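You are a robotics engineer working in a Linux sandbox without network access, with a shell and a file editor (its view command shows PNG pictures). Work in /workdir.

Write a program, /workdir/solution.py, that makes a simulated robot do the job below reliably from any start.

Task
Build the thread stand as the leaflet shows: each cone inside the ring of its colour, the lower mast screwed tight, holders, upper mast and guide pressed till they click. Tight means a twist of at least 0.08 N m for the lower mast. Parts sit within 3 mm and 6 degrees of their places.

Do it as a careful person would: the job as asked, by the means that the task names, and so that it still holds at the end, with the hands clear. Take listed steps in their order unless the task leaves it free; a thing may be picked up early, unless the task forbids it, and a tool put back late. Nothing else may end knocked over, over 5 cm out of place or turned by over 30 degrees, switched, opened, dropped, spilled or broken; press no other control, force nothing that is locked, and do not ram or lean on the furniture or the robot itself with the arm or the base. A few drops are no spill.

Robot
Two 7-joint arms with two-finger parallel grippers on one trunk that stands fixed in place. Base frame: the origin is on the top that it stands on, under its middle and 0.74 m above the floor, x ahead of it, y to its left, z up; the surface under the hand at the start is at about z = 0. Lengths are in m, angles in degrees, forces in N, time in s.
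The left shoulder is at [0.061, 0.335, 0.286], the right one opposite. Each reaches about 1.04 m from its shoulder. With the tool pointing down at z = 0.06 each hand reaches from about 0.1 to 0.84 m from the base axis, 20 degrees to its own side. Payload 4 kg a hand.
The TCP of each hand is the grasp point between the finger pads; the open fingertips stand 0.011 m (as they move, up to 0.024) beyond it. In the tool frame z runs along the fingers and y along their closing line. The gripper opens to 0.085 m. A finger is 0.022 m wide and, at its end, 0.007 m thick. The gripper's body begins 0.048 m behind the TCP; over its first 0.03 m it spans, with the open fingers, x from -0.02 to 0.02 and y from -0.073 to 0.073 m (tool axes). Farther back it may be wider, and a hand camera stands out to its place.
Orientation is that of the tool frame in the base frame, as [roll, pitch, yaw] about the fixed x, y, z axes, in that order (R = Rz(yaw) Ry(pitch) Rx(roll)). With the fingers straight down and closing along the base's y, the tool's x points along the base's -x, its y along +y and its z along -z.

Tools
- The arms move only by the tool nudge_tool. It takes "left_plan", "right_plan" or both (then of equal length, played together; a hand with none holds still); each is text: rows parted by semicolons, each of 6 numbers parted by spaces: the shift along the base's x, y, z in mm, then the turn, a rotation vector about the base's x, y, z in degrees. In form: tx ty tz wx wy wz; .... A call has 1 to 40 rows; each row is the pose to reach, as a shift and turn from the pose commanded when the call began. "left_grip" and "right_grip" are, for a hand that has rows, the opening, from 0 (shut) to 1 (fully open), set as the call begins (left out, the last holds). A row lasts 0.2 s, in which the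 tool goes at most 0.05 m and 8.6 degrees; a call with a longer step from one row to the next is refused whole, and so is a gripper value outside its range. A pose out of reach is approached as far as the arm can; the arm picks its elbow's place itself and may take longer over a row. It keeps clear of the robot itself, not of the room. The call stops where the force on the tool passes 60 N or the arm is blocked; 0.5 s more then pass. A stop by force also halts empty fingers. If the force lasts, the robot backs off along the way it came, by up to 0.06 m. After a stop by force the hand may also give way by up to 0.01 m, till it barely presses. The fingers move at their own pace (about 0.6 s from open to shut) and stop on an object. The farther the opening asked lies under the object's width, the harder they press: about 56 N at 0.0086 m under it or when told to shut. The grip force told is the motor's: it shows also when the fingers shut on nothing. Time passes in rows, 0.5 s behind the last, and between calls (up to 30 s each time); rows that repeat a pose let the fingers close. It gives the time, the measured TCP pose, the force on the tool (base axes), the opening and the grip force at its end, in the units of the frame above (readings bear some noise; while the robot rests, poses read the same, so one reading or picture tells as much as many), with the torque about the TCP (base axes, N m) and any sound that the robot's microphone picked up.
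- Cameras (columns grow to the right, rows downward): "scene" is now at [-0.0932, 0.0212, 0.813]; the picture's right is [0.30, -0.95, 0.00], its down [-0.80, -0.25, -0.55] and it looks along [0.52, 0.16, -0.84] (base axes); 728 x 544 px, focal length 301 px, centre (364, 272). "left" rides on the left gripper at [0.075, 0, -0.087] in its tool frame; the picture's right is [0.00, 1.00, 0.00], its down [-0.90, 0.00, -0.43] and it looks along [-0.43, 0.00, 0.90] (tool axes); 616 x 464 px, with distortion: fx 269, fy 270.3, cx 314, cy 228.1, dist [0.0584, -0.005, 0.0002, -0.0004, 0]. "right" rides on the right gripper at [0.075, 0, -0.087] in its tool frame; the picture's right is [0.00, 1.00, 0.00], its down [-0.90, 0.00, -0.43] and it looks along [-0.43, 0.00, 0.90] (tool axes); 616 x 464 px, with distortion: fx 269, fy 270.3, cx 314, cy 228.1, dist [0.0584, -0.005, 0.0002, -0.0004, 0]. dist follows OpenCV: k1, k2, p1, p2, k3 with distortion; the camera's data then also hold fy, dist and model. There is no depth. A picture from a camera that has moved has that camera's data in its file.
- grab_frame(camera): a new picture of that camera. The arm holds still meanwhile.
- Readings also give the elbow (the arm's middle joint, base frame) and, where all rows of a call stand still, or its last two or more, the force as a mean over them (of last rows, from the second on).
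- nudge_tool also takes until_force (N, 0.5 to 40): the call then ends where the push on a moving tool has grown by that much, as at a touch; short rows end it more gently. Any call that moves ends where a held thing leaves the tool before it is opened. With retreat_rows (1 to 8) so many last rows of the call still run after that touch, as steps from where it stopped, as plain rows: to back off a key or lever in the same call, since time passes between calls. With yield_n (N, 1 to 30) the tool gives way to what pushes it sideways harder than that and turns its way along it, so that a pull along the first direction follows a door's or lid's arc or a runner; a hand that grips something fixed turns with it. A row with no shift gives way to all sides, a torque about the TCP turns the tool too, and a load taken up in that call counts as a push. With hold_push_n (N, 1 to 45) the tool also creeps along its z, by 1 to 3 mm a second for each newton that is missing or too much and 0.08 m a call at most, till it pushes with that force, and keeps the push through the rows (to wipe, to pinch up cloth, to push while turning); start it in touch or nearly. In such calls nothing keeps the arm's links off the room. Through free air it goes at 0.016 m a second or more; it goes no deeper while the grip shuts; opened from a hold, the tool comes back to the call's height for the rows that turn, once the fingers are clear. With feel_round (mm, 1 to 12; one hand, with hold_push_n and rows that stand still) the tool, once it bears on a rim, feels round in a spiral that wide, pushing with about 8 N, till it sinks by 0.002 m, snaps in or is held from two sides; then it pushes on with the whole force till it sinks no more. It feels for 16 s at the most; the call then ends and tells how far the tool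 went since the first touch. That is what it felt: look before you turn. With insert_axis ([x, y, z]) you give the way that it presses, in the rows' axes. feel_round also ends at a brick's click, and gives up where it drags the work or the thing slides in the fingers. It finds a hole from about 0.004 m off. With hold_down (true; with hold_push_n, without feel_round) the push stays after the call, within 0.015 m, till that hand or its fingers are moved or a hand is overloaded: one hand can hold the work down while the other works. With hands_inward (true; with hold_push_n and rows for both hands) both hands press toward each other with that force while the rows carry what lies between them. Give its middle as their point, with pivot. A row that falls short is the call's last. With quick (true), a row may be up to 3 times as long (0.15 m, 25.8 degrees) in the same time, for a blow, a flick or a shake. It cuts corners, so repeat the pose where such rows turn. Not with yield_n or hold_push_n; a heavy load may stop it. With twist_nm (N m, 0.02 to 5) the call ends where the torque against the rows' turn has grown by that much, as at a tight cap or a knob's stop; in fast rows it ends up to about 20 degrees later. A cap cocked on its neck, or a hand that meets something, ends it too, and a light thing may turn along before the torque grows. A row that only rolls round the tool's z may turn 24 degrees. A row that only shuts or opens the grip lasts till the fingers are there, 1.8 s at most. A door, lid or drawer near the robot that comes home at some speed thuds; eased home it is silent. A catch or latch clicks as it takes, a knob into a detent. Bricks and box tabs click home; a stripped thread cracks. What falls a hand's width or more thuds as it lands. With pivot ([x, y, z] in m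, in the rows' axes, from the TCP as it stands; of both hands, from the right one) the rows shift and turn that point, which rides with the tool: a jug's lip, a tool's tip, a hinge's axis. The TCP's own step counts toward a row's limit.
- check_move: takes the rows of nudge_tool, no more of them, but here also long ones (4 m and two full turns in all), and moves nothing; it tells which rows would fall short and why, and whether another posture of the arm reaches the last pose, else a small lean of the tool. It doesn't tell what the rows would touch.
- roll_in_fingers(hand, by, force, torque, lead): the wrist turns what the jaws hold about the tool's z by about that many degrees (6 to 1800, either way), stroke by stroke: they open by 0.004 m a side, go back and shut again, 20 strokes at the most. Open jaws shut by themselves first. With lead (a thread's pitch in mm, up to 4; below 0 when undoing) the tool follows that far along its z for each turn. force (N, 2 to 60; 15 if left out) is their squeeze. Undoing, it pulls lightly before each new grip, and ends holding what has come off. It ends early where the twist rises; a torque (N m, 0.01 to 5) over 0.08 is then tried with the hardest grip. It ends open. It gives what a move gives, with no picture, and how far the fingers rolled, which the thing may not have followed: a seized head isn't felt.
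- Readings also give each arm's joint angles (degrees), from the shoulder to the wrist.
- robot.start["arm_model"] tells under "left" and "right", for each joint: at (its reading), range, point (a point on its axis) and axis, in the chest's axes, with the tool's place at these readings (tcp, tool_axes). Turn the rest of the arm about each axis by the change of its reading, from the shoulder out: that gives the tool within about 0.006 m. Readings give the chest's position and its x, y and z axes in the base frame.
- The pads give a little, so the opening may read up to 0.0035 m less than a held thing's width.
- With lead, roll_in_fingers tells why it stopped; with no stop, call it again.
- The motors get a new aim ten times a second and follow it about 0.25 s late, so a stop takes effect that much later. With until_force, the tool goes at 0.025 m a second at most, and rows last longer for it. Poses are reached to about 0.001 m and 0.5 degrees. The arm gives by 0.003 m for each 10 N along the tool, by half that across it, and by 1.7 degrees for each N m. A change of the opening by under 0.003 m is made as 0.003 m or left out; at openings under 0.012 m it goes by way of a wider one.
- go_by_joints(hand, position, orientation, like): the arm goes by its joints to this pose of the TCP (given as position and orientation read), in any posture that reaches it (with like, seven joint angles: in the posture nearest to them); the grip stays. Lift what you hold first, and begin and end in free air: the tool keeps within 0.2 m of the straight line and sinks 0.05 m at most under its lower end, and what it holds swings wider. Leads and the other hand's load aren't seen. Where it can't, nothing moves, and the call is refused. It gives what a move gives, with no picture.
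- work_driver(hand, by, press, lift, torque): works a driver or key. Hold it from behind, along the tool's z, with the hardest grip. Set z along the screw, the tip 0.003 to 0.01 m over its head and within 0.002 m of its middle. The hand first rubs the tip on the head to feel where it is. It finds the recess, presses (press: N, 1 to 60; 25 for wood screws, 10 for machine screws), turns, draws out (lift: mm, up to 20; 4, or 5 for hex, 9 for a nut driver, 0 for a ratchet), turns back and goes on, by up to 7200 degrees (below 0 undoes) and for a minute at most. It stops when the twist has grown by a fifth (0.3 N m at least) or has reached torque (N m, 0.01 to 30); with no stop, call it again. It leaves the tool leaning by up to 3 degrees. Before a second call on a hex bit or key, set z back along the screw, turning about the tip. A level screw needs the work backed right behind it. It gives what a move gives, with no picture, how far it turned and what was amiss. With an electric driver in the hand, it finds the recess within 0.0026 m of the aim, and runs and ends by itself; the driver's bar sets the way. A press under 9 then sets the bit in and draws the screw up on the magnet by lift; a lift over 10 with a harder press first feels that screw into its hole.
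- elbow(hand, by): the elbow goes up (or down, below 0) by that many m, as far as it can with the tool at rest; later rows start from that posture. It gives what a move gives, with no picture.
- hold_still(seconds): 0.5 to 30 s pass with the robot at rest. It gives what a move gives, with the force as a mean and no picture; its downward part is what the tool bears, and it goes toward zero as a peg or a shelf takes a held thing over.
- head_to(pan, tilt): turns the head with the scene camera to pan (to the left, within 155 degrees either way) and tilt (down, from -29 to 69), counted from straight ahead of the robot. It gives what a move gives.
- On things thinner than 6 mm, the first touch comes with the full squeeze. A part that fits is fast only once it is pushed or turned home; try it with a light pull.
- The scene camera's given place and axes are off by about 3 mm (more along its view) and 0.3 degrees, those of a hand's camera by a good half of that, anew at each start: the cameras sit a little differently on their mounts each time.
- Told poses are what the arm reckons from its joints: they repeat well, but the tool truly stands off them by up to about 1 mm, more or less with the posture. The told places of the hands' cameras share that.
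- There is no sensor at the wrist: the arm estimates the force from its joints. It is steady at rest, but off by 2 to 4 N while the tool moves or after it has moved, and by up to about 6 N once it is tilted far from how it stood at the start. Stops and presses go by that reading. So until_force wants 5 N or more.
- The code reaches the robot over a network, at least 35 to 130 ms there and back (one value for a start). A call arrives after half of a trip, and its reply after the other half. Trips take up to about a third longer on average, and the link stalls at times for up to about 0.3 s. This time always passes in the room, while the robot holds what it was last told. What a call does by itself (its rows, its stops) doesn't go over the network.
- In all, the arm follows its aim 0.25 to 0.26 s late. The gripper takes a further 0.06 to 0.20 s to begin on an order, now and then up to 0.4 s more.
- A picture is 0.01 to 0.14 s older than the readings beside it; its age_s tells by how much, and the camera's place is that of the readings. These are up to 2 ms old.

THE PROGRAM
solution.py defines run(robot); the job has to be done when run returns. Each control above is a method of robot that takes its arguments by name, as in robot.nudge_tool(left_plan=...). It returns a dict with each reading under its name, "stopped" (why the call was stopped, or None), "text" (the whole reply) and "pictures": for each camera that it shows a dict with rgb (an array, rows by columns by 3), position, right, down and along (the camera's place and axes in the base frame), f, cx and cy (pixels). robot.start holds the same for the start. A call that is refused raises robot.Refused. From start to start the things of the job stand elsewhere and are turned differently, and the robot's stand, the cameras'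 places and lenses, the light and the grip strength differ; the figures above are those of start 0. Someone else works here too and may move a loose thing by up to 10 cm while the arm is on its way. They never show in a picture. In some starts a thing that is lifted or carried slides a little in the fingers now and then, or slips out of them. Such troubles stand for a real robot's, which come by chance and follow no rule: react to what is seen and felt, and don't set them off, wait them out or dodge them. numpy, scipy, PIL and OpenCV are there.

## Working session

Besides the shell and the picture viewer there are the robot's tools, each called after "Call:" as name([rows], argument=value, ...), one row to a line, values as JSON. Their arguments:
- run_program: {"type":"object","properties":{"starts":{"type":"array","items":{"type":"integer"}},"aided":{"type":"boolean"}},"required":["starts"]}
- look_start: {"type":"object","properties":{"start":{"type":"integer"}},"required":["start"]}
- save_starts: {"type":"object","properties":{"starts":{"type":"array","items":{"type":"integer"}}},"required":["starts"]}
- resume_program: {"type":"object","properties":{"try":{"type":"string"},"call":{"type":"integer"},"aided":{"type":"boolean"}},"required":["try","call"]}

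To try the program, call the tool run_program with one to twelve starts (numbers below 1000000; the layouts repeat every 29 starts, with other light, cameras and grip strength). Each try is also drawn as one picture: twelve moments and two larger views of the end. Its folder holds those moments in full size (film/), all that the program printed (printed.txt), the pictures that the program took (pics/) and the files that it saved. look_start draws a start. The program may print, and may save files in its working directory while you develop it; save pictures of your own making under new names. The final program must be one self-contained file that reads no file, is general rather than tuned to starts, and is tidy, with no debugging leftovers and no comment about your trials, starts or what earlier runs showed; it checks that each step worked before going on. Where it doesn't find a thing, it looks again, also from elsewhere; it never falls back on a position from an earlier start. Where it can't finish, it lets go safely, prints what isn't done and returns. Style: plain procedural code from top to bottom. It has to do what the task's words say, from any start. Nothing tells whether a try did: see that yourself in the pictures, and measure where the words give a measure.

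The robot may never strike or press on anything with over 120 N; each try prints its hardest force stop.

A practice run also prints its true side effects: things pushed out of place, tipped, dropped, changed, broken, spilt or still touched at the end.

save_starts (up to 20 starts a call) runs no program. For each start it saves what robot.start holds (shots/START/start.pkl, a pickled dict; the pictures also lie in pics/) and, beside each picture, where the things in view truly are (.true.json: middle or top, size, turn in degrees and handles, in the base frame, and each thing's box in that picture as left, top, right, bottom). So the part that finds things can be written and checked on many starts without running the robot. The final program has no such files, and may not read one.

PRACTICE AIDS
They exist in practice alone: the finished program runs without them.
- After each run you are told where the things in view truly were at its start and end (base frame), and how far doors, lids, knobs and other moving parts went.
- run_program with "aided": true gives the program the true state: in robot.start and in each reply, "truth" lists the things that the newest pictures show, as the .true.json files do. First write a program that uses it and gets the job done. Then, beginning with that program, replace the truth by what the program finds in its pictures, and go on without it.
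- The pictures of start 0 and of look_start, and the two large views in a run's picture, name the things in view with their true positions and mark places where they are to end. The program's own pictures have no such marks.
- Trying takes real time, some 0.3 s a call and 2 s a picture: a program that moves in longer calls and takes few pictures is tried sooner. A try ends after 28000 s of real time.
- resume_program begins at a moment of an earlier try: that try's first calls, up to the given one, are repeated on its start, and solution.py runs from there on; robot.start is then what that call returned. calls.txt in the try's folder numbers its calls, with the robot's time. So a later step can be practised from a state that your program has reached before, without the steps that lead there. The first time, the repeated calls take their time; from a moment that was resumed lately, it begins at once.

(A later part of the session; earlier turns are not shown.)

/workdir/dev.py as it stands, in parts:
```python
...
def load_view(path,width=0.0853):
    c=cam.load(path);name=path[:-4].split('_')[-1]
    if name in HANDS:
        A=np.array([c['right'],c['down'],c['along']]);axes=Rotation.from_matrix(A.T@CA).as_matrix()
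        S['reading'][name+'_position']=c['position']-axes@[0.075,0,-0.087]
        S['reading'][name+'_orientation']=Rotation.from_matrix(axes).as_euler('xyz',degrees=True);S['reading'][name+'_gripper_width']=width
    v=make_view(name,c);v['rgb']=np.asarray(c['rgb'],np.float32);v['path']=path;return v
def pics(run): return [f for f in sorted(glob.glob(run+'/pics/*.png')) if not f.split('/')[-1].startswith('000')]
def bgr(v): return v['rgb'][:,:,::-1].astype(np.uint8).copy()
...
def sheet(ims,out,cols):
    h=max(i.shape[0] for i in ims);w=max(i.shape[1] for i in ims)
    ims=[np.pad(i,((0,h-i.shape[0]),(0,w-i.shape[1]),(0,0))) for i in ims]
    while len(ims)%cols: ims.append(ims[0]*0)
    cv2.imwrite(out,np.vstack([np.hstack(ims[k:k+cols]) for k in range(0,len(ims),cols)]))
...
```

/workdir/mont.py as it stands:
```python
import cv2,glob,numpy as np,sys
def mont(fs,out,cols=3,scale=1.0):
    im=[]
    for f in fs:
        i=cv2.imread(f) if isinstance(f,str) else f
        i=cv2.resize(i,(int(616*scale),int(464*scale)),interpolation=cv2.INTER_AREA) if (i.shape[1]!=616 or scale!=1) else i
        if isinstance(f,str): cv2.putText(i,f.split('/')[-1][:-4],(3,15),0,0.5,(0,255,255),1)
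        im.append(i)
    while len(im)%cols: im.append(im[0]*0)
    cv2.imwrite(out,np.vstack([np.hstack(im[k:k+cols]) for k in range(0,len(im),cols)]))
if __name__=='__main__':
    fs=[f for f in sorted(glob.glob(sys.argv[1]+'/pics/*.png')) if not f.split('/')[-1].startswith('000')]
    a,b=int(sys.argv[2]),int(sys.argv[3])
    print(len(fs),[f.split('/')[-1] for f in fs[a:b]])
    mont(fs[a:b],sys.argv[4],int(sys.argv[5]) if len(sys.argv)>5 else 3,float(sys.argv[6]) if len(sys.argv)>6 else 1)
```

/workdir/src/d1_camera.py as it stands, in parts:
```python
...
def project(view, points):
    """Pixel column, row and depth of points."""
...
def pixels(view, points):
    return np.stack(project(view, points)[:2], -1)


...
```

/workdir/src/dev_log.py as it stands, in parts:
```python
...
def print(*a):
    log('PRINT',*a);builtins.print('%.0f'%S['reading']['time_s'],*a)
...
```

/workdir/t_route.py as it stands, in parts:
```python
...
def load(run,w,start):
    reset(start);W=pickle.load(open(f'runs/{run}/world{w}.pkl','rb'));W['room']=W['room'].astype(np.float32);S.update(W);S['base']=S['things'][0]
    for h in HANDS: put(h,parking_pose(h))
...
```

```bash
cd /workdir; for s in 14 15 16 17 19; do echo == $s; grep -E "DROP|TRUTH|pics" runs/019_start$s/log.txt | cut -c1-110 | awk '{k=$3 $4 $5 $6 $7 $8 $9 $10; if(!(k in s)){print; s[k]=1}}' | head -22; done; awk '$1>1300' runs/019_start14/log.txt | grep -vE "SEATED|TRUTH" | head -14 | cut -c1-150
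```

```text
== 14
  90 #43    pics 0 9 world 1
 202 #102 DROP lower [444 -1 66] from base 149
 280 #142    pics 26 35 world 2
 540 #222 DROP cup [305 -16 300] from base 42
 720 #309    pics 58 80 world 3
 814 #364 DROP cup [321 -11 84] from base 50
 961 #441    TRUTH cone cup [319 -12 45] tilt 67 from base 48 MISSED
 992 #451    pics 97 119 world 4
1030 #470 DROP holder [321 67 78] from base 126
1121 #510    TRUTH cone holder [305 103 18] tilt 97 from base 161 found
1152 #520    pics 124 135 world 5
1218 #562 DROP holder [357 116 88] from base 181
1312 #608    TRUTH cone holder [320 279 18] tilt 97 from base 338 found
1343 #618    pics 146 159 world 6
== 15
  77 #40    pics 0 9 world 1
 357 #138 DROP cup [279 218 76] from base 124
 412 #169    TRUTH cone cup [284 220 17] tilt 23 from base 119 MISSED
 442 #179    pics 38 47 world 2
 598 #250    pics 56 65 world 3
 660 #285    pics 68 75 world 4
 749 #327    pics 79 86 world 5
== 16
  95 #44    pics 0 9 world 1
 152 #78 DROP lower [294 -222 65] from base 88
 479 #233    TRUTH yellow thread cone [297 -471 50] tilt 0 from base 332 MISSED
 482 #239    pics 20 64 world 2
 674 #283 DROP cup [259 -7 69] from base 151
 740 #320    pics 75 84 world 3
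 814 #357 DROP cup [302 -90 147] from base 58
1059 #488    TRUTH cone cup [313 -105 30] tilt 17 from base 38 MISSED
1092 #498    pics 95 131 world 4
1527 #720    pics 152 190 world 5
1888 #891    pics 199 235 world 6
2057 #970    pics 236 255 world 7
== 17
 317 #150    TRUTH yellow thread cone [80 -85 50] tilt 0 from base 157 MISSED
 317 #150    TRUTH yellow thread cone [61 -102 50] tilt 0 from base 182 MISSED
 317 #150    TRUTH yellow thread cone [13 -143 50] tilt 0 from base 245 MISSED
 363 #166    pics 0 42 world 1
 478 #226 DROP lower [278 26 55] from base 71
 822 #369    TRUTH lower mast [215 -49 26] tilt 94 from base 50 MISSED
 822 #369    pics 59 95 world 2
1163 #526    pics 96 127 world 3
1534 #690    pics 128 168 world 4
== 19
  97 #42    pics 0 9 world 1
 169 #80 DROP lower [413 180 65] from base 101
 405 #184    TRUTH lower mast [402 160 66] tilt 0 from base 79 MISSED
 437 #194    pics 20 49 world 2
 724 #320    pics 50 82 world 3
 949 #427    pics 83 111 world 4
1312 #608   close looks [('holder', 0.63, '[304 83 19]'), ('holder', 0.62, '[314 299 19]')] 4
1312 #608 SURVEY cpu 21 MB 673 8 of 8 leaflets 2 [('holder', 0.47, '[313 300 18]', 'lying'), ('holder', 0.42, '[305 84 21]', 'lying')]
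1343 #618   close looks [('patch', 0, '[319 -12 45]')] 2
1343 #618    pics 146 159 world 6
1343 #618 PLAN holder 1 left [321 276 25](-72 45 0) [420 110 0] 
1362 #626   locate holder True 0.44 d[1.2 -2.6 1.1] e[-0.1 -0.4 -0.8] y-6 tilt 95/97
1364 #628   locate holder True 0.41 d[0.4 -1.3 0.8] e[0.3 -1.6 0.0] y-6 tilt 95/97
1370 #632   hold 0.15 w37.9 F48 d[0.0 0.0] 0.0 e[0.8 -1.4 -0.3] y-7 tilt 95/96
1376 #635   hold 0.09 w37.9 F49 d[0.0 0.0] 0.0 e[0.9 0.2 1.9] y-17 tilt 0/2
1384 #640   locate holder True 0.48 d[-0.9 -0.8 -0.0] e[-0.6 -0.6 -0.0] y-8
1384 #640 PLAN holder 2 right [419 109 39](129 0 0) seat 
1407 #648   locate holder True 0.72 d[1.6 0.6 0.0] e[1.0 -0.0 0.0] y-1
1409 #650   locate holder True 0.75 d[-0.1 0.0 0.0] e[0.9 0.0 0.0] y-1
1414 #654   hold 0.60 w36.0 F45 d[0.0 0.0] 0.0 e[-0.3 0.4 -0.6] y-1
```

```bash
cd /workdir && cat > t_case.py <<'EOF'
from t_route import *
def case_views(run,a,b):
    T_=pickle.load(open(f'runs/{run}/truths.pkl','rb'));W={n:w for n,_,w in T_};P=pics(f'runs/{run}')
    return [load_view(P[n],W.get(n) or 0.0853) for n in range(a,b+1)]
def crop_at(v,p,half=0.075,size=300):
    c=pixels(v,np.array(p,float));h=half*v['f']/project(v,np.array(p,float))[2]
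    M=np.array([[size/2/h,0,size/2-c[0]*size/2/h],[0,size/2/h,size/2-c[1]*size/2/h]])
    return cv2.warpAffine(bgr(v),M,(size,size),flags=cv2.INTER_CUBIC),M
if __name__=='__main__':
    ims=[]
    for run,w,a,b,p in [('019_start14',4,118,119,(.319,-.012,.045)),('019_start15',2,46,47,(.284,.22,.017)),('019_start16',4,130,131,(.313,-.105,.03)),('019_start17',2,94,95,(.215,-.049,.026)),('019_start19',2,48,49,(.402,.16,.066))]:
        load(run,w,int(run[9:]))
        for v in case_views(run,a,b): ims.append(crop_at(v,p)[0])
    sheet(ims[0::2]+ims[1::2],'tmp/x.png',5)
EOF
python3 t_case.py; python3 -c "
import pickle
t=pickle.load(open('/workdir/runs/019_start16/truths.pkl','rb'))
print([x for x in t[130][1] if 'cup' in x['name']][:2])"; awk '$1>1414' runs/019_start14/log.txt | head -24 | cut -c1-130
```

```text
[{'name': 'cone cup', 'centre': [0.128, -0.023, 0.006], 'size': [0.058, 0.058, 0.012], 'yaw': -118.0, 'tilt': 0, 'foot_top_z': [0.0, 0.012]}, {'name': 'cone cup', 'centre': [0.313, -0.105, 0.03], 'size': [0.058, 0.058, 0.012], 'yaw': -70.0, 'tilt': 17, 'foot_top_z': [0.016, 0.044]}]
1418 #657   hold 0.64 w36.0 F44 d[0.0 0.0] 0.0 e[0.8 0.6 -0.2] y-0
1418 #657   stand True 0.92 d[0.1 0.1] 0.1 e[0.8 0.7] y0
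1421 #659   sink 49.9 off [0.4 1.2] lean 0.1
1421 #660    * nudge_tool stopped in row 4 (right hand): it sank and bears again, or is held from two sides; the commanded pose is
1440 #661   sink 41.9 off [0.0 0.0] lean 0.1
1468 #684   press -19.9  F54
1472 #688   stand True 0.85 d[-2.0 -2.1] 0.5 e[0.8 0.6] y1
1472 #688   SEATED holder 2 0.73 h8.5 t0 False truth e[0.2 0.9 -8.5] y-27 tilt 0/1
1472 #688 PLAN holder 2 right [334 -8 67](88 0 0) seat 
1475 #692   locate holder True 0.79 d[0.1 0.6 2.1] e[0.5 1.7 2.1] y0 tilt 0/1
1477 #694   locate holder True 0.71 d[0.0 -0.1 -0.4] e[0.5 1.5 1.7] y0 tilt 0/1
1493 #706   press -8.2  F54
1497 #710   stand True 0.86 d[0.4 -0.1] -0.0 e[1.2 0.6] y1
1497 #710   SEATED holder 2 0.75 h8.6 t0 False truth e[0.7 0.8 -8.5] y-27 tilt 0/1
1497 #710 PLAN holder 2 right [335 -8 67](88 0 0) seat 
1499 #714   locate holder True 0.78 d[-0.1 0.4 1.1] e[0.6 1.5 1.2] y0 tilt 0/1
1501 #716   locate holder True 0.67 d[0.1 0.2 0.2] e[0.7 1.6 1.4] y-0 tilt 0/1
1517 #728   press -8.7  F53
1521 #732   stand True 0.85 d[-0.0 -0.1] -0.0 e[1.2 0.5] y1
1521 #732   SEATED holder 2 0.75 h8.4 t0 False truth e[0.7 0.7 -8.5] y-27 tilt 0/1
1521 #732 PLAN holder 2 right [335 -8 66](88 0 0) seat 
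1523 #736   locate holder True 0.76 d[-0.1 0.6 1.3] e[0.7 1.6 1.2] y-0 tilt 0/1
1525 #738   locate holder True 0.64 d[0.0 0.1 0.1] e[0.7 1.6 1.3] y-0 tilt 0/1
1540 #749   press -8.2  F53
```

View /workdir/tmp/x.png

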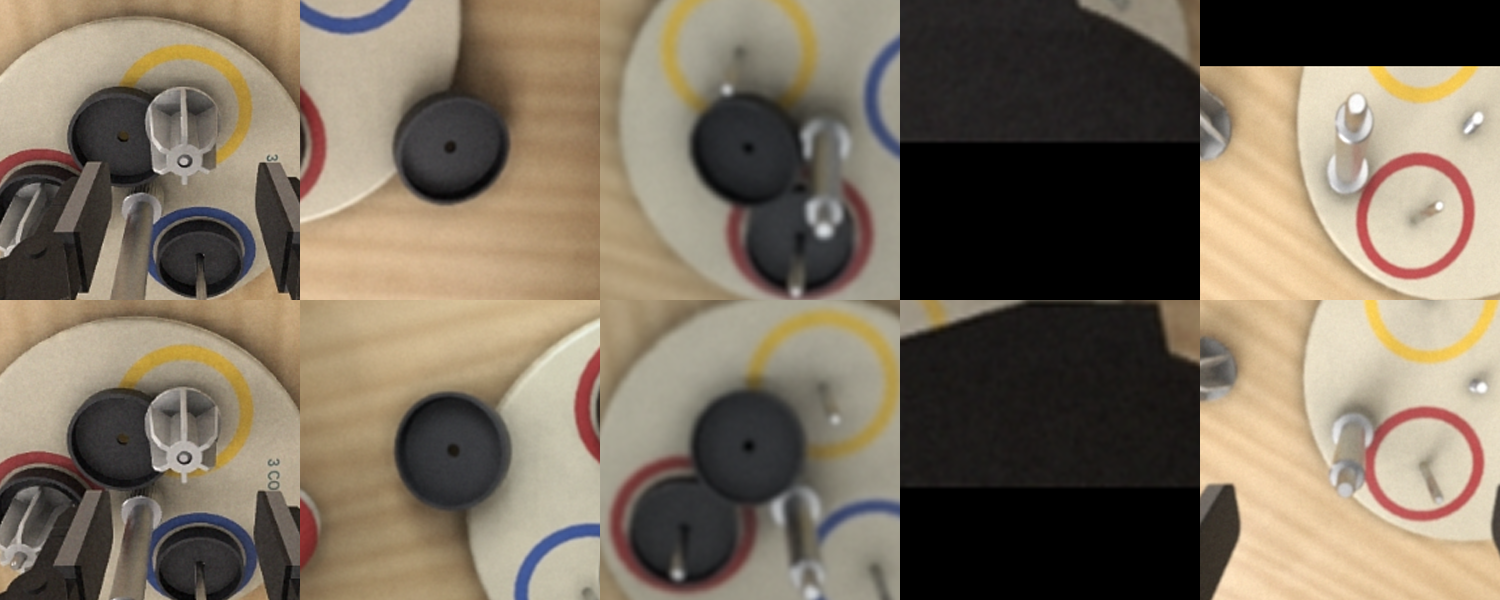

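```bash
cd /workdir && sed -i "s|return \[f for f in sorted(glob.glob(run+'/pics/\*.png')) if not f.split('/')\[-1\].startswith('000')\]|return [f for f in sorted(glob.glob(run+'/pics/*.png'),key=lambda f:int(f.split('/')[-1].split('_')[0])) if not f.split('/')[-1].startswith('000')]|" dev.py && awk '$1>=814 && $1<=1000' runs/019_start14/log.txt | cut -c1-170; awk '$1<=363' runs/019_start17/log.txt | grep -E "close|SURV|TRUTH" | cut -c1-250;  awk '$1<=482' runs/019_start16/log.txt | grep -E "close|SURV" | cut -c1-250; awk '$1>=540 && $1<=720' runs/019_start14/log.txt | grep -E "close|SURV" | cut -c1-250
```

```text
 814 #364 DROP cup [321 -11 84] from base 50
 814 #364 PRINT Trouble: the right hand was stopped on its way: dropped on purpose
 923 #422   close looks [('cup', 0.39, '[332 -12 16]'), ('cup', 0.19, '[337 -6 30]'), ('patch', 0, '[-118 -2 0]'), ('patch', 0, '[778 -44 0]')] 8
 961 #441   SEATED cup 2 0.41 h-4.1 t0 True truth e[17.6 5.9 -23.0] tilt 0/67
 961 #441 SURVEY cpu 28 MB 673 10 of 10 leaflets 2 [('cup', 0.41, '[337 -6 12]', '')]
 961 #441    TRUTH cone cup [319 -12 45] tilt 67 from base 48 MISSED
 992 #451   close looks [('patch', 0, '[319 -12 45]')] 2
 992 #451    pics 97 119 world 4
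 992 #451 PLAN holder 0 right [421 235 39](122 0 0) seat 
 130 #68   close looks [('lower', 0.51, '[391 -366 10]'), ('cone', 0.36, '[16 -140 -0]'), ('cone', 0.24, '[30 -132 30]'), ('patch', 0, '[10 -145 0]'), ('patch', 0, '[-123 -1 0]')] 10
 146 #74   close looks [('cone', 0.41, '[77 -91 0]')] 2
 317 #150   close looks [('cone', 0.17, '[127 -544 28]'), ('patch', 0, '[727 6 0]')] 4
 317 #150 SURVEY cpu 80 MB 926 12 of 13 leaflets 2 [('lower', 0.53, '[390 -365 13]', 'lying')]
 317 #150    TRUTH yellow thread cone [80 -85 50] tilt 0 from base 157 MISSED
 317 #150    TRUTH yellow thread cone [61 -102 50] tilt 0 from base 182 MISSED
 317 #150    TRUTH yellow thread cone [13 -143 50] tilt 0 from base 245 MISSED
 363 #166   close looks [('patch', 0, '[80 -85 50]'), ('patch', 0, '[61 -102 50]')] 4
  95 #44   close looks [('lower', 0.53, '[193 -337 9]')] 2
  95 #44 SURVEY cpu 18 MB 462 13 of 13 leaflets 2 [('lower', 0.56, '[193 -338 11]', 'lying'), ('holder', 0.55, '[262 113 -0]', ''), ('holder', 0.51, '[80 62 -0]', '')]
 264 #134   close looks [('lower', 0.3, '[508 -156 10]'), ('lower', 0.26, '[491 -310 11]'), ('patch', 0, '[775 -148 0]'), ('patch', 0, '[95 -560 0]')] 8
 297 #144   close looks [('lower', 0.47, '[293 -218 16]')] 2
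 332 #154   close looks [('patch', 0, '[-130 5 0]')] 2
 455 #215   close looks [('block', 0.49, '[330 -365 -0]')] 2
 479 #233   close looks [('cone', 0.37, '[296 -468 -0]'), ('cone', 0.2, '[303 -450 29]'), ('patch', 0, '[297 -472 0]')] 6
 479 #233 SURVEY cpu 84 MB 895 12 of 13 leaflets 2 [('lower', 0.53, '[295 -217 16]', '')]
 482 #239   close looks [('patch', 0, '[297 -471 50]')] 2
 650 #280   close looks [('cup', 0.21, '[336 -6 20]'), ('cup', 0.13, '[337 -110 21]'), ('patch', 0, '[-115 0 0]'), ('patch', 0, '[777 -44 0]')] 8
 681 #290   close looks [('cup', 0.17, '[11 26 -0]')] 2
 720 #309 SURVEY cpu 34 MB 672 11 of 11 leaflets 3 []
```

```bash
cd /workdir; ls; cat build.sh; wc -l src/*; cat src/a_head.py src/b_arm.py
```

```text
__pycache__
build.sh
cam.py
dev.py
lib0.py
main0.py
meas.py
meas2.py
mont.py
pics
runs
shots
solution.py
src
start0
sub.py
survey.py
t_case.py
t_diag.py
t_find.py
t_hold.py
t_plan.py
t_plot.py
t_route.py
tmp
#!/bin/bash
cd /workdir/src && cat a_head.py b_arm.py c_room.py d1_camera.py d2_fit.py d3_find.py e_grasp.py f_survey.py g_job.py > ../solution.py
for f in "$@"; do cat $f.py >> ../solution.py; done
cd .. && python3 -m py_compile solution.py && wc -l solution.py
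    71 src/a_head.py
   175 src/b_arm.py
   299 src/c_room.py
   140 src/d1_camera.py
   207 src/d2_fit.py
   289 src/d3_find.py
    49 src/dev_drop.py
    68 src/dev_log.py
    98 src/dev_mech.py
    15 src/dev_survey.py
    22 src/dev_truth.py
   269 src/e_grasp.py
   150 src/f_survey.py
   374 src/g_job.py
  2226 total
"""Builds the three-cone thread stand: lower mast, cups, holders, cones, upper mast, guide."""
import itertools

import cv2
import numpy as np
from scipy import ndimage
from scipy.optimize import least_squares
from scipy.spatial.transform import Rotation

HANDS = ("left", "right")
UP = np.array([0.0, 0.0, 1.0])
FULL_OPENING = 0.085

# The kit, in metres. A profile lists (radius, height) along a part's axis from its foot.
BASE_RADIUS, BASE_TOP = 0.106, 0.016
RING_CIRCLE, RING_OUTER, RING_INNER = 0.060, 0.0388, 0.0314
SPINDLE_TOP, STUD_TOP = 0.068, 0.028
ARM_HEIGHT = 0.005
COLOURS = ("red", "blue", "yellow")
PROFILE = {
    "cup": [(0.0287, 0.0), (0.0287, 0.012)],
    "holder": [(0.0205, 0.0), (0.0195, 0.003), (0.0157, 0.0345), (0.0115, 0.040)],
    "cone": [(0.0249, 0.0), (0.0259, 0.009), (0.0186, 0.0808), (0.0132, 0.0868), (0.0116, 0.0994)],
    "lower": [(0.012, 0.0), (0.012, 0.0156), (0.0075, 0.0156), (0.0075, 0.0845), (0.004, 0.0845), (0.004, 0.0972), (0.0025, 0.0987)],
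    "upper": [(0.0074, 0.0), (0.0074, 0.0742), (0.004, 0.0742), (0.004, 0.0842), (0.0027, 0.0858)],
    "guide": [(0.0125, 0.0), (0.0125, 0.0224)],
}
BORE = {"cup": [(0.0264, 0.012), (0.0264, 0.0034), (0.0033, 0.0034), (0.0033, 0.0)],
        "holder": [(0.0032, 0.040), (0.0032, 0.0)], "cone": [(0.0094, 0.0994), (0.0215, 0.0)]}
BLOCK_SIZE = np.array([0.100, 0.040, 0.012])
# A leaflet on its easel as prisms (half length, corners across and up): plate, board, the part with the struts.
EASEL = ((0.21, ((-0.0965, -0.01), (0.0965, -0.01), (0.0965, 0.003), (-0.0965, 0.003))),
         (0.21, ((-0.0965, 0.0), (-0.090, 0.0), (0.058, 0.262), (0.053, 0.265))),
         (0.135, ((-0.090, 0.0), (0.092, 0.0), (0.025, 0.21))))
# The height of a fitted part's foot, and how far above that the part first meets what it goes onto.
SEAT = {"lower": (0.016, 0.012), "cup": (0.016, 0.051), "holder": (0.0195, 0.048), "cone": (0.020, 0.047),
        "upper": (0.101, 0.014), "guide": (0.176, 0.011)}

# What the program knows while it runs: readings, aims, things seen, the map of the room.
S = {}


class Trouble(Exception):
    """A step did not work."""


def unit(v):
    v = np.asarray(v, float)
    return v / (np.linalg.norm(v, axis=-1, keepdims=True) + 1e-12)


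def wrap(angle, period=360.0):
    return (angle + period / 2) % period - period / 2


def heading(angle):
    a = np.radians(angle)
    return np.stack([np.cos(a), np.sin(a), 0 * a], -1)


def bearing(v):
    return np.degrees(np.arctan2(v[..., 1], v[..., 0]))


def turn_matrix(vector):
    return Rotation.from_rotvec(vector, degrees=True).as_matrix()


def turn_vector(matrix):
    return Rotation.from_matrix(matrix).as_rotvec(degrees=True)


# ---------------------------------------------------------------- the arms
# A pose is (x, y, z, yaw, lean, tilt): the TCP, the bearing of the camera's side of the hand, the lean
# about the closing line (positive: the wrist goes to the camera's side) and the closing line's own tilt.

def frame(q):
    angles = np.radians(np.asarray(q, float)[..., 3:])
    (cy, cl, ct), (sy, sl, st) = np.moveaxis(np.cos(angles), -1, 0), np.moveaxis(np.sin(angles), -1, 0)
    ahead, up = np.stack([cy, sy, 0 * cy], -1), np.stack([sy * st, -cy * st, ct], -1)
    cl, sl = cl[..., None], sl[..., None]
    return np.stack([cl * ahead - sl * up, np.stack([sy * ct, -cy * ct, -st], -1), -sl * ahead - cl * up], -1)


def measured(hand):
    reading = S["reading"]
    axes = Rotation.from_euler("xyz", reading[hand + "_orientation"], degrees=True).as_matrix()
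    return np.array(reading[hand + "_position"], float), axes


def pose_of(hand):
    p, axes = measured(hand)
    return np.array([*p, bearing(axes[:, 1]) + 90, *np.degrees([np.arctan2(-axes[2, 0], -axes[2, 2]), -np.arcsin(axes[2, 1])])])


def opening(hand):
    return float(S["reading"][hand + "_gripper_width"])


def command(control, hand=None, **arguments):
    """Calls a control of the robot and keeps its readings; the hand's aim starts anew from them."""
    reply = getattr(S["robot"], control)(**arguments, **({"hand": hand} if hand else {}))
    S["reading"] = {**S["reading"], **reply}
    S["sounds"] += str(reply.get("heard") or "")
    if hand:
        S["aim"][hand] = measured(hand)
    return reply


def rows_to(hand, path):
    """The poses of a path as rows of shift and turn from the hand's aim."""
    p, axes = S["aim"][hand]
    turns = turn_vector(frame(path) @ axes.T)
    for k in range(1, len(turns)):
        other = turns[k] - 360 * unit(turns[k])
        if np.linalg.norm(other - turns[k - 1]) < np.linalg.norm(turns[k] - turns[k - 1]):
            turns[k] = other
    return ";".join(" ".join("%.2f" % v for v in row) for row in np.hstack([1000 * (path[:, :3] - p), turns]))


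def subdivide(points, step, turn):
    out = [np.asarray(points[0], float)[None]]
    for a, b in zip(points[:-1], points[1:]):
        d = np.asarray(b, float) - a
        n = int(max(1, np.ceil(np.linalg.norm(d[:3]) / step), np.ceil(np.linalg.norm(d[3:]) / turn)))
        out.append(a + np.linspace(0, 1, n + 1)[1:, None] * d)
    return np.vstack(out)


def nudge(hand, path, width=None, **options):
    """One call of nudge_tool along these poses."""
    arguments = {hand + "_plan": rows_to(hand, np.asarray(path, float))}
    if width is not None:
        arguments[hand + "_grip"] = float(np.clip(width / FULL_OPENING, 0, 1))
    reply = command("nudge_tool", **arguments, **options)
    p, axes = measured(hand)
    want_p, want_axes = np.asarray(path[-1][:3], float), frame(path[-1])
    off = turn_vector(axes @ want_axes.T)
    if reply["stopped"] or "hold_push_n" in options:
        S["aim"][hand] = p, axes
    elif abs(S["reading"][hand + "_force"][2]) > 6:
        S["aim"][hand] = want_p, want_axes
    elif np.linalg.norm(p - want_p) > 0.003 or np.linalg.norm(off) > 2:
        S["aim"][hand] = p, axes
    else:
        S["aim"][hand] = want_p + 0.35 * (p - want_p), turn_matrix(0.35 * off) @ want_axes
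    return reply


def follow(hand, points, width=None, step=0.04, **options):
    """Moves through the given poses; returns the last reply, which tells of a stop."""
    here = pose_of(hand)
    here[3] = points[0][3] + wrap(here[3] - points[0][3])
    path = subdivide([here] + list(points), step, 7.4)[1:]
    for piece in np.array_split(path, int(np.ceil(len(path) / 38))):
        reply = nudge(hand, piece, width, **options)
        if reply["stopped"]:
            break
    return reply


def stay(hand, **options):
    """A call of nudge_tool whose rows stand still."""
    return command("nudge_tool", **{hand + "_plan": ";".join(["0 0 0 0 0 0"] * 4)}, **options)


def set_opening(hand, width):
    stay(hand, **{hand + "_grip": float(np.clip(width / FULL_OPENING, 0, 1))})


def raised(q, by):
    return np.asarray(q, float) + [0, 0, by, 0, 0, 0]


def in_reach(hand, points):
    """Asks the robot whether it can go through these poses from where it is."""
    here = pose_of(hand)
    here[3] = points[0][3] + wrap(here[3] - points[0][3])
    path = subdivide([here] + list(points), 0.25, 30)[1:]
    try:
        return "short" not in S["robot"].check_move(**{hand + "_plan": rows_to(hand, path[:40])})["text"]
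    except S["robot"].Refused:
        return False


def read_arm_model(start):
    S["arm"] = {}
    chest, axes = np.array(start["chest position"]), np.array(start["chest axes"]).T
    for hand in HANDS:
        model = start["arm_model"][hand]
        points = np.array(model["point"]) @ axes.T + chest
        tcp = axes @ model["tcp"] + chest
        S["arm"][hand] = {"shoulder": np.array([points[0, 0], points[0, 1], points[1, 2]]),
                          "swing sign": np.sign(model["axis"][0][2]),
                          "roll sign": -np.sign(np.dot(model["axis"][6], model["tool_axes"][2])),
                          "links": [np.linalg.norm(a - b) for a, b in
                                    ((points[3], points[1]), (points[5], points[3]), (tcp, points[5]))]}


def posture(hand, q):
    """Elbow, wrist, roll angle and the least angle left to a joint's end, with the elbow at its highest.
    A move that is under way may go a little nearer to those ends than a plan may."""
    arm, axes = S["arm"][hand], frame(q)
    upper, fore, tool = arm["links"]
    wrist = q[..., :3] - tool * axes[..., 2]
    span = wrist - arm["shoulder"]
    length = np.linalg.norm(span, axis=-1)
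    fold = (length ** 2 - upper ** 2 - fore ** 2) / (2 * upper * fore)
    bend = np.degrees(np.arccos(np.clip(fold, -1, 1))) - 200 * np.maximum(fold - 1, 0)
    rise = np.arccos(np.clip((upper ** 2 + length ** 2 - fore ** 2) / (2 * upper * length), -1, 1))[..., None]
    across = unit(np.cross(UP, span))
    elbow = arm["shoulder"] + upper * (np.cos(rise) * unit(span) + np.sin(rise) * np.cross(unit(span), across))
    forearm = unit(wrist - elbow)
    hinge = unit(np.cross(forearm, axes[..., 2]))
    pitch = np.degrees(np.arccos(np.clip((forearm * axes[..., 2]).sum(-1), -1, 1)))
    twist = np.degrees(np.arccos(np.clip((hinge * across).sum(-1), -1, 1)))
    roll = np.degrees(np.arctan2((hinge * axes[..., 0]).sum(-1), -(hinge * axes[..., 1]).sum(-1)))
    spare = np.minimum.reduce([4 * (143.5 - bend), bend - 14, 114 - pitch, 2 * (pitch - 9), 125 - twist,
                               165 - abs(bearing(span)), 200 * (np.hypot(span[..., 0], span[..., 1]) - 0.14)])
    return elbow, wrist, roll, spare + (6 if S["held"] else 0)


def fingertip(width):
    """How far the fingertips stand beyond the TCP at this opening."""
    return 0.024 - 0.051 * (1 - np.sqrt(1 - ((width / 2 - 0.0045) / 0.057) ** 2))


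def hand_balls(width):
    """The hand as balls (x, y, z, radius, wanted gap) in the tool frame; the first 16 are the pads."""
    tip, half = fingertip(width), width / 2
    balls = [(x, side * (half + 0.005 + 0.0007 * k), tip - 0.0055 - 0.010 * k, 0.0057, 0.001)
             for side in (-1, 1) for x in (-0.0055, 0.0055) for k in range(4)]
    knee = np.array([0.052 + 0.14 * width, -0.062 - 0.22 * width])
    for side in (-1, 1):
        for x in (-0.007, 0.007):
            balls.append((x, side * (half + 0.009), tip - 0.048, 0.012, 0.004))
            for t in (0.0, 0.5, 1.0):
                y, z = (1 - t) * np.array([half + 0.019, tip - 0.051]) + t * knee
                balls.append((x, side * y, z, 0.013, 0.004))
        balls += [(0, side * 0.02, -0.068, 0.022, 0.004), (0, side * 0.028, -0.09, 0.024, 0.006),
                  (0.052, side * 0.028, -0.155, 0.027, 0.008)]
    balls += [(0, 0, -0.068, 0.022, 0.004), (0, 0, -0.125, 0.044, 0.006), (-0.044, 0, -0.096, 0.019, 0.005),
              (-0.044, 0, -0.110, 0.019, 0.005), (0.081, 0, -0.097, 0.021, 0.005), (0.052, 0, -0.113, 0.012, 0.005)]
    balls += [(0, 0, -h, 0.04, 0.008) for h in (0.165, 0.2, 0.235)] + [(0, 0, -h, 0.05, 0.01) for h in (0.27, 0.31)]
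    return np.array(balls)
```

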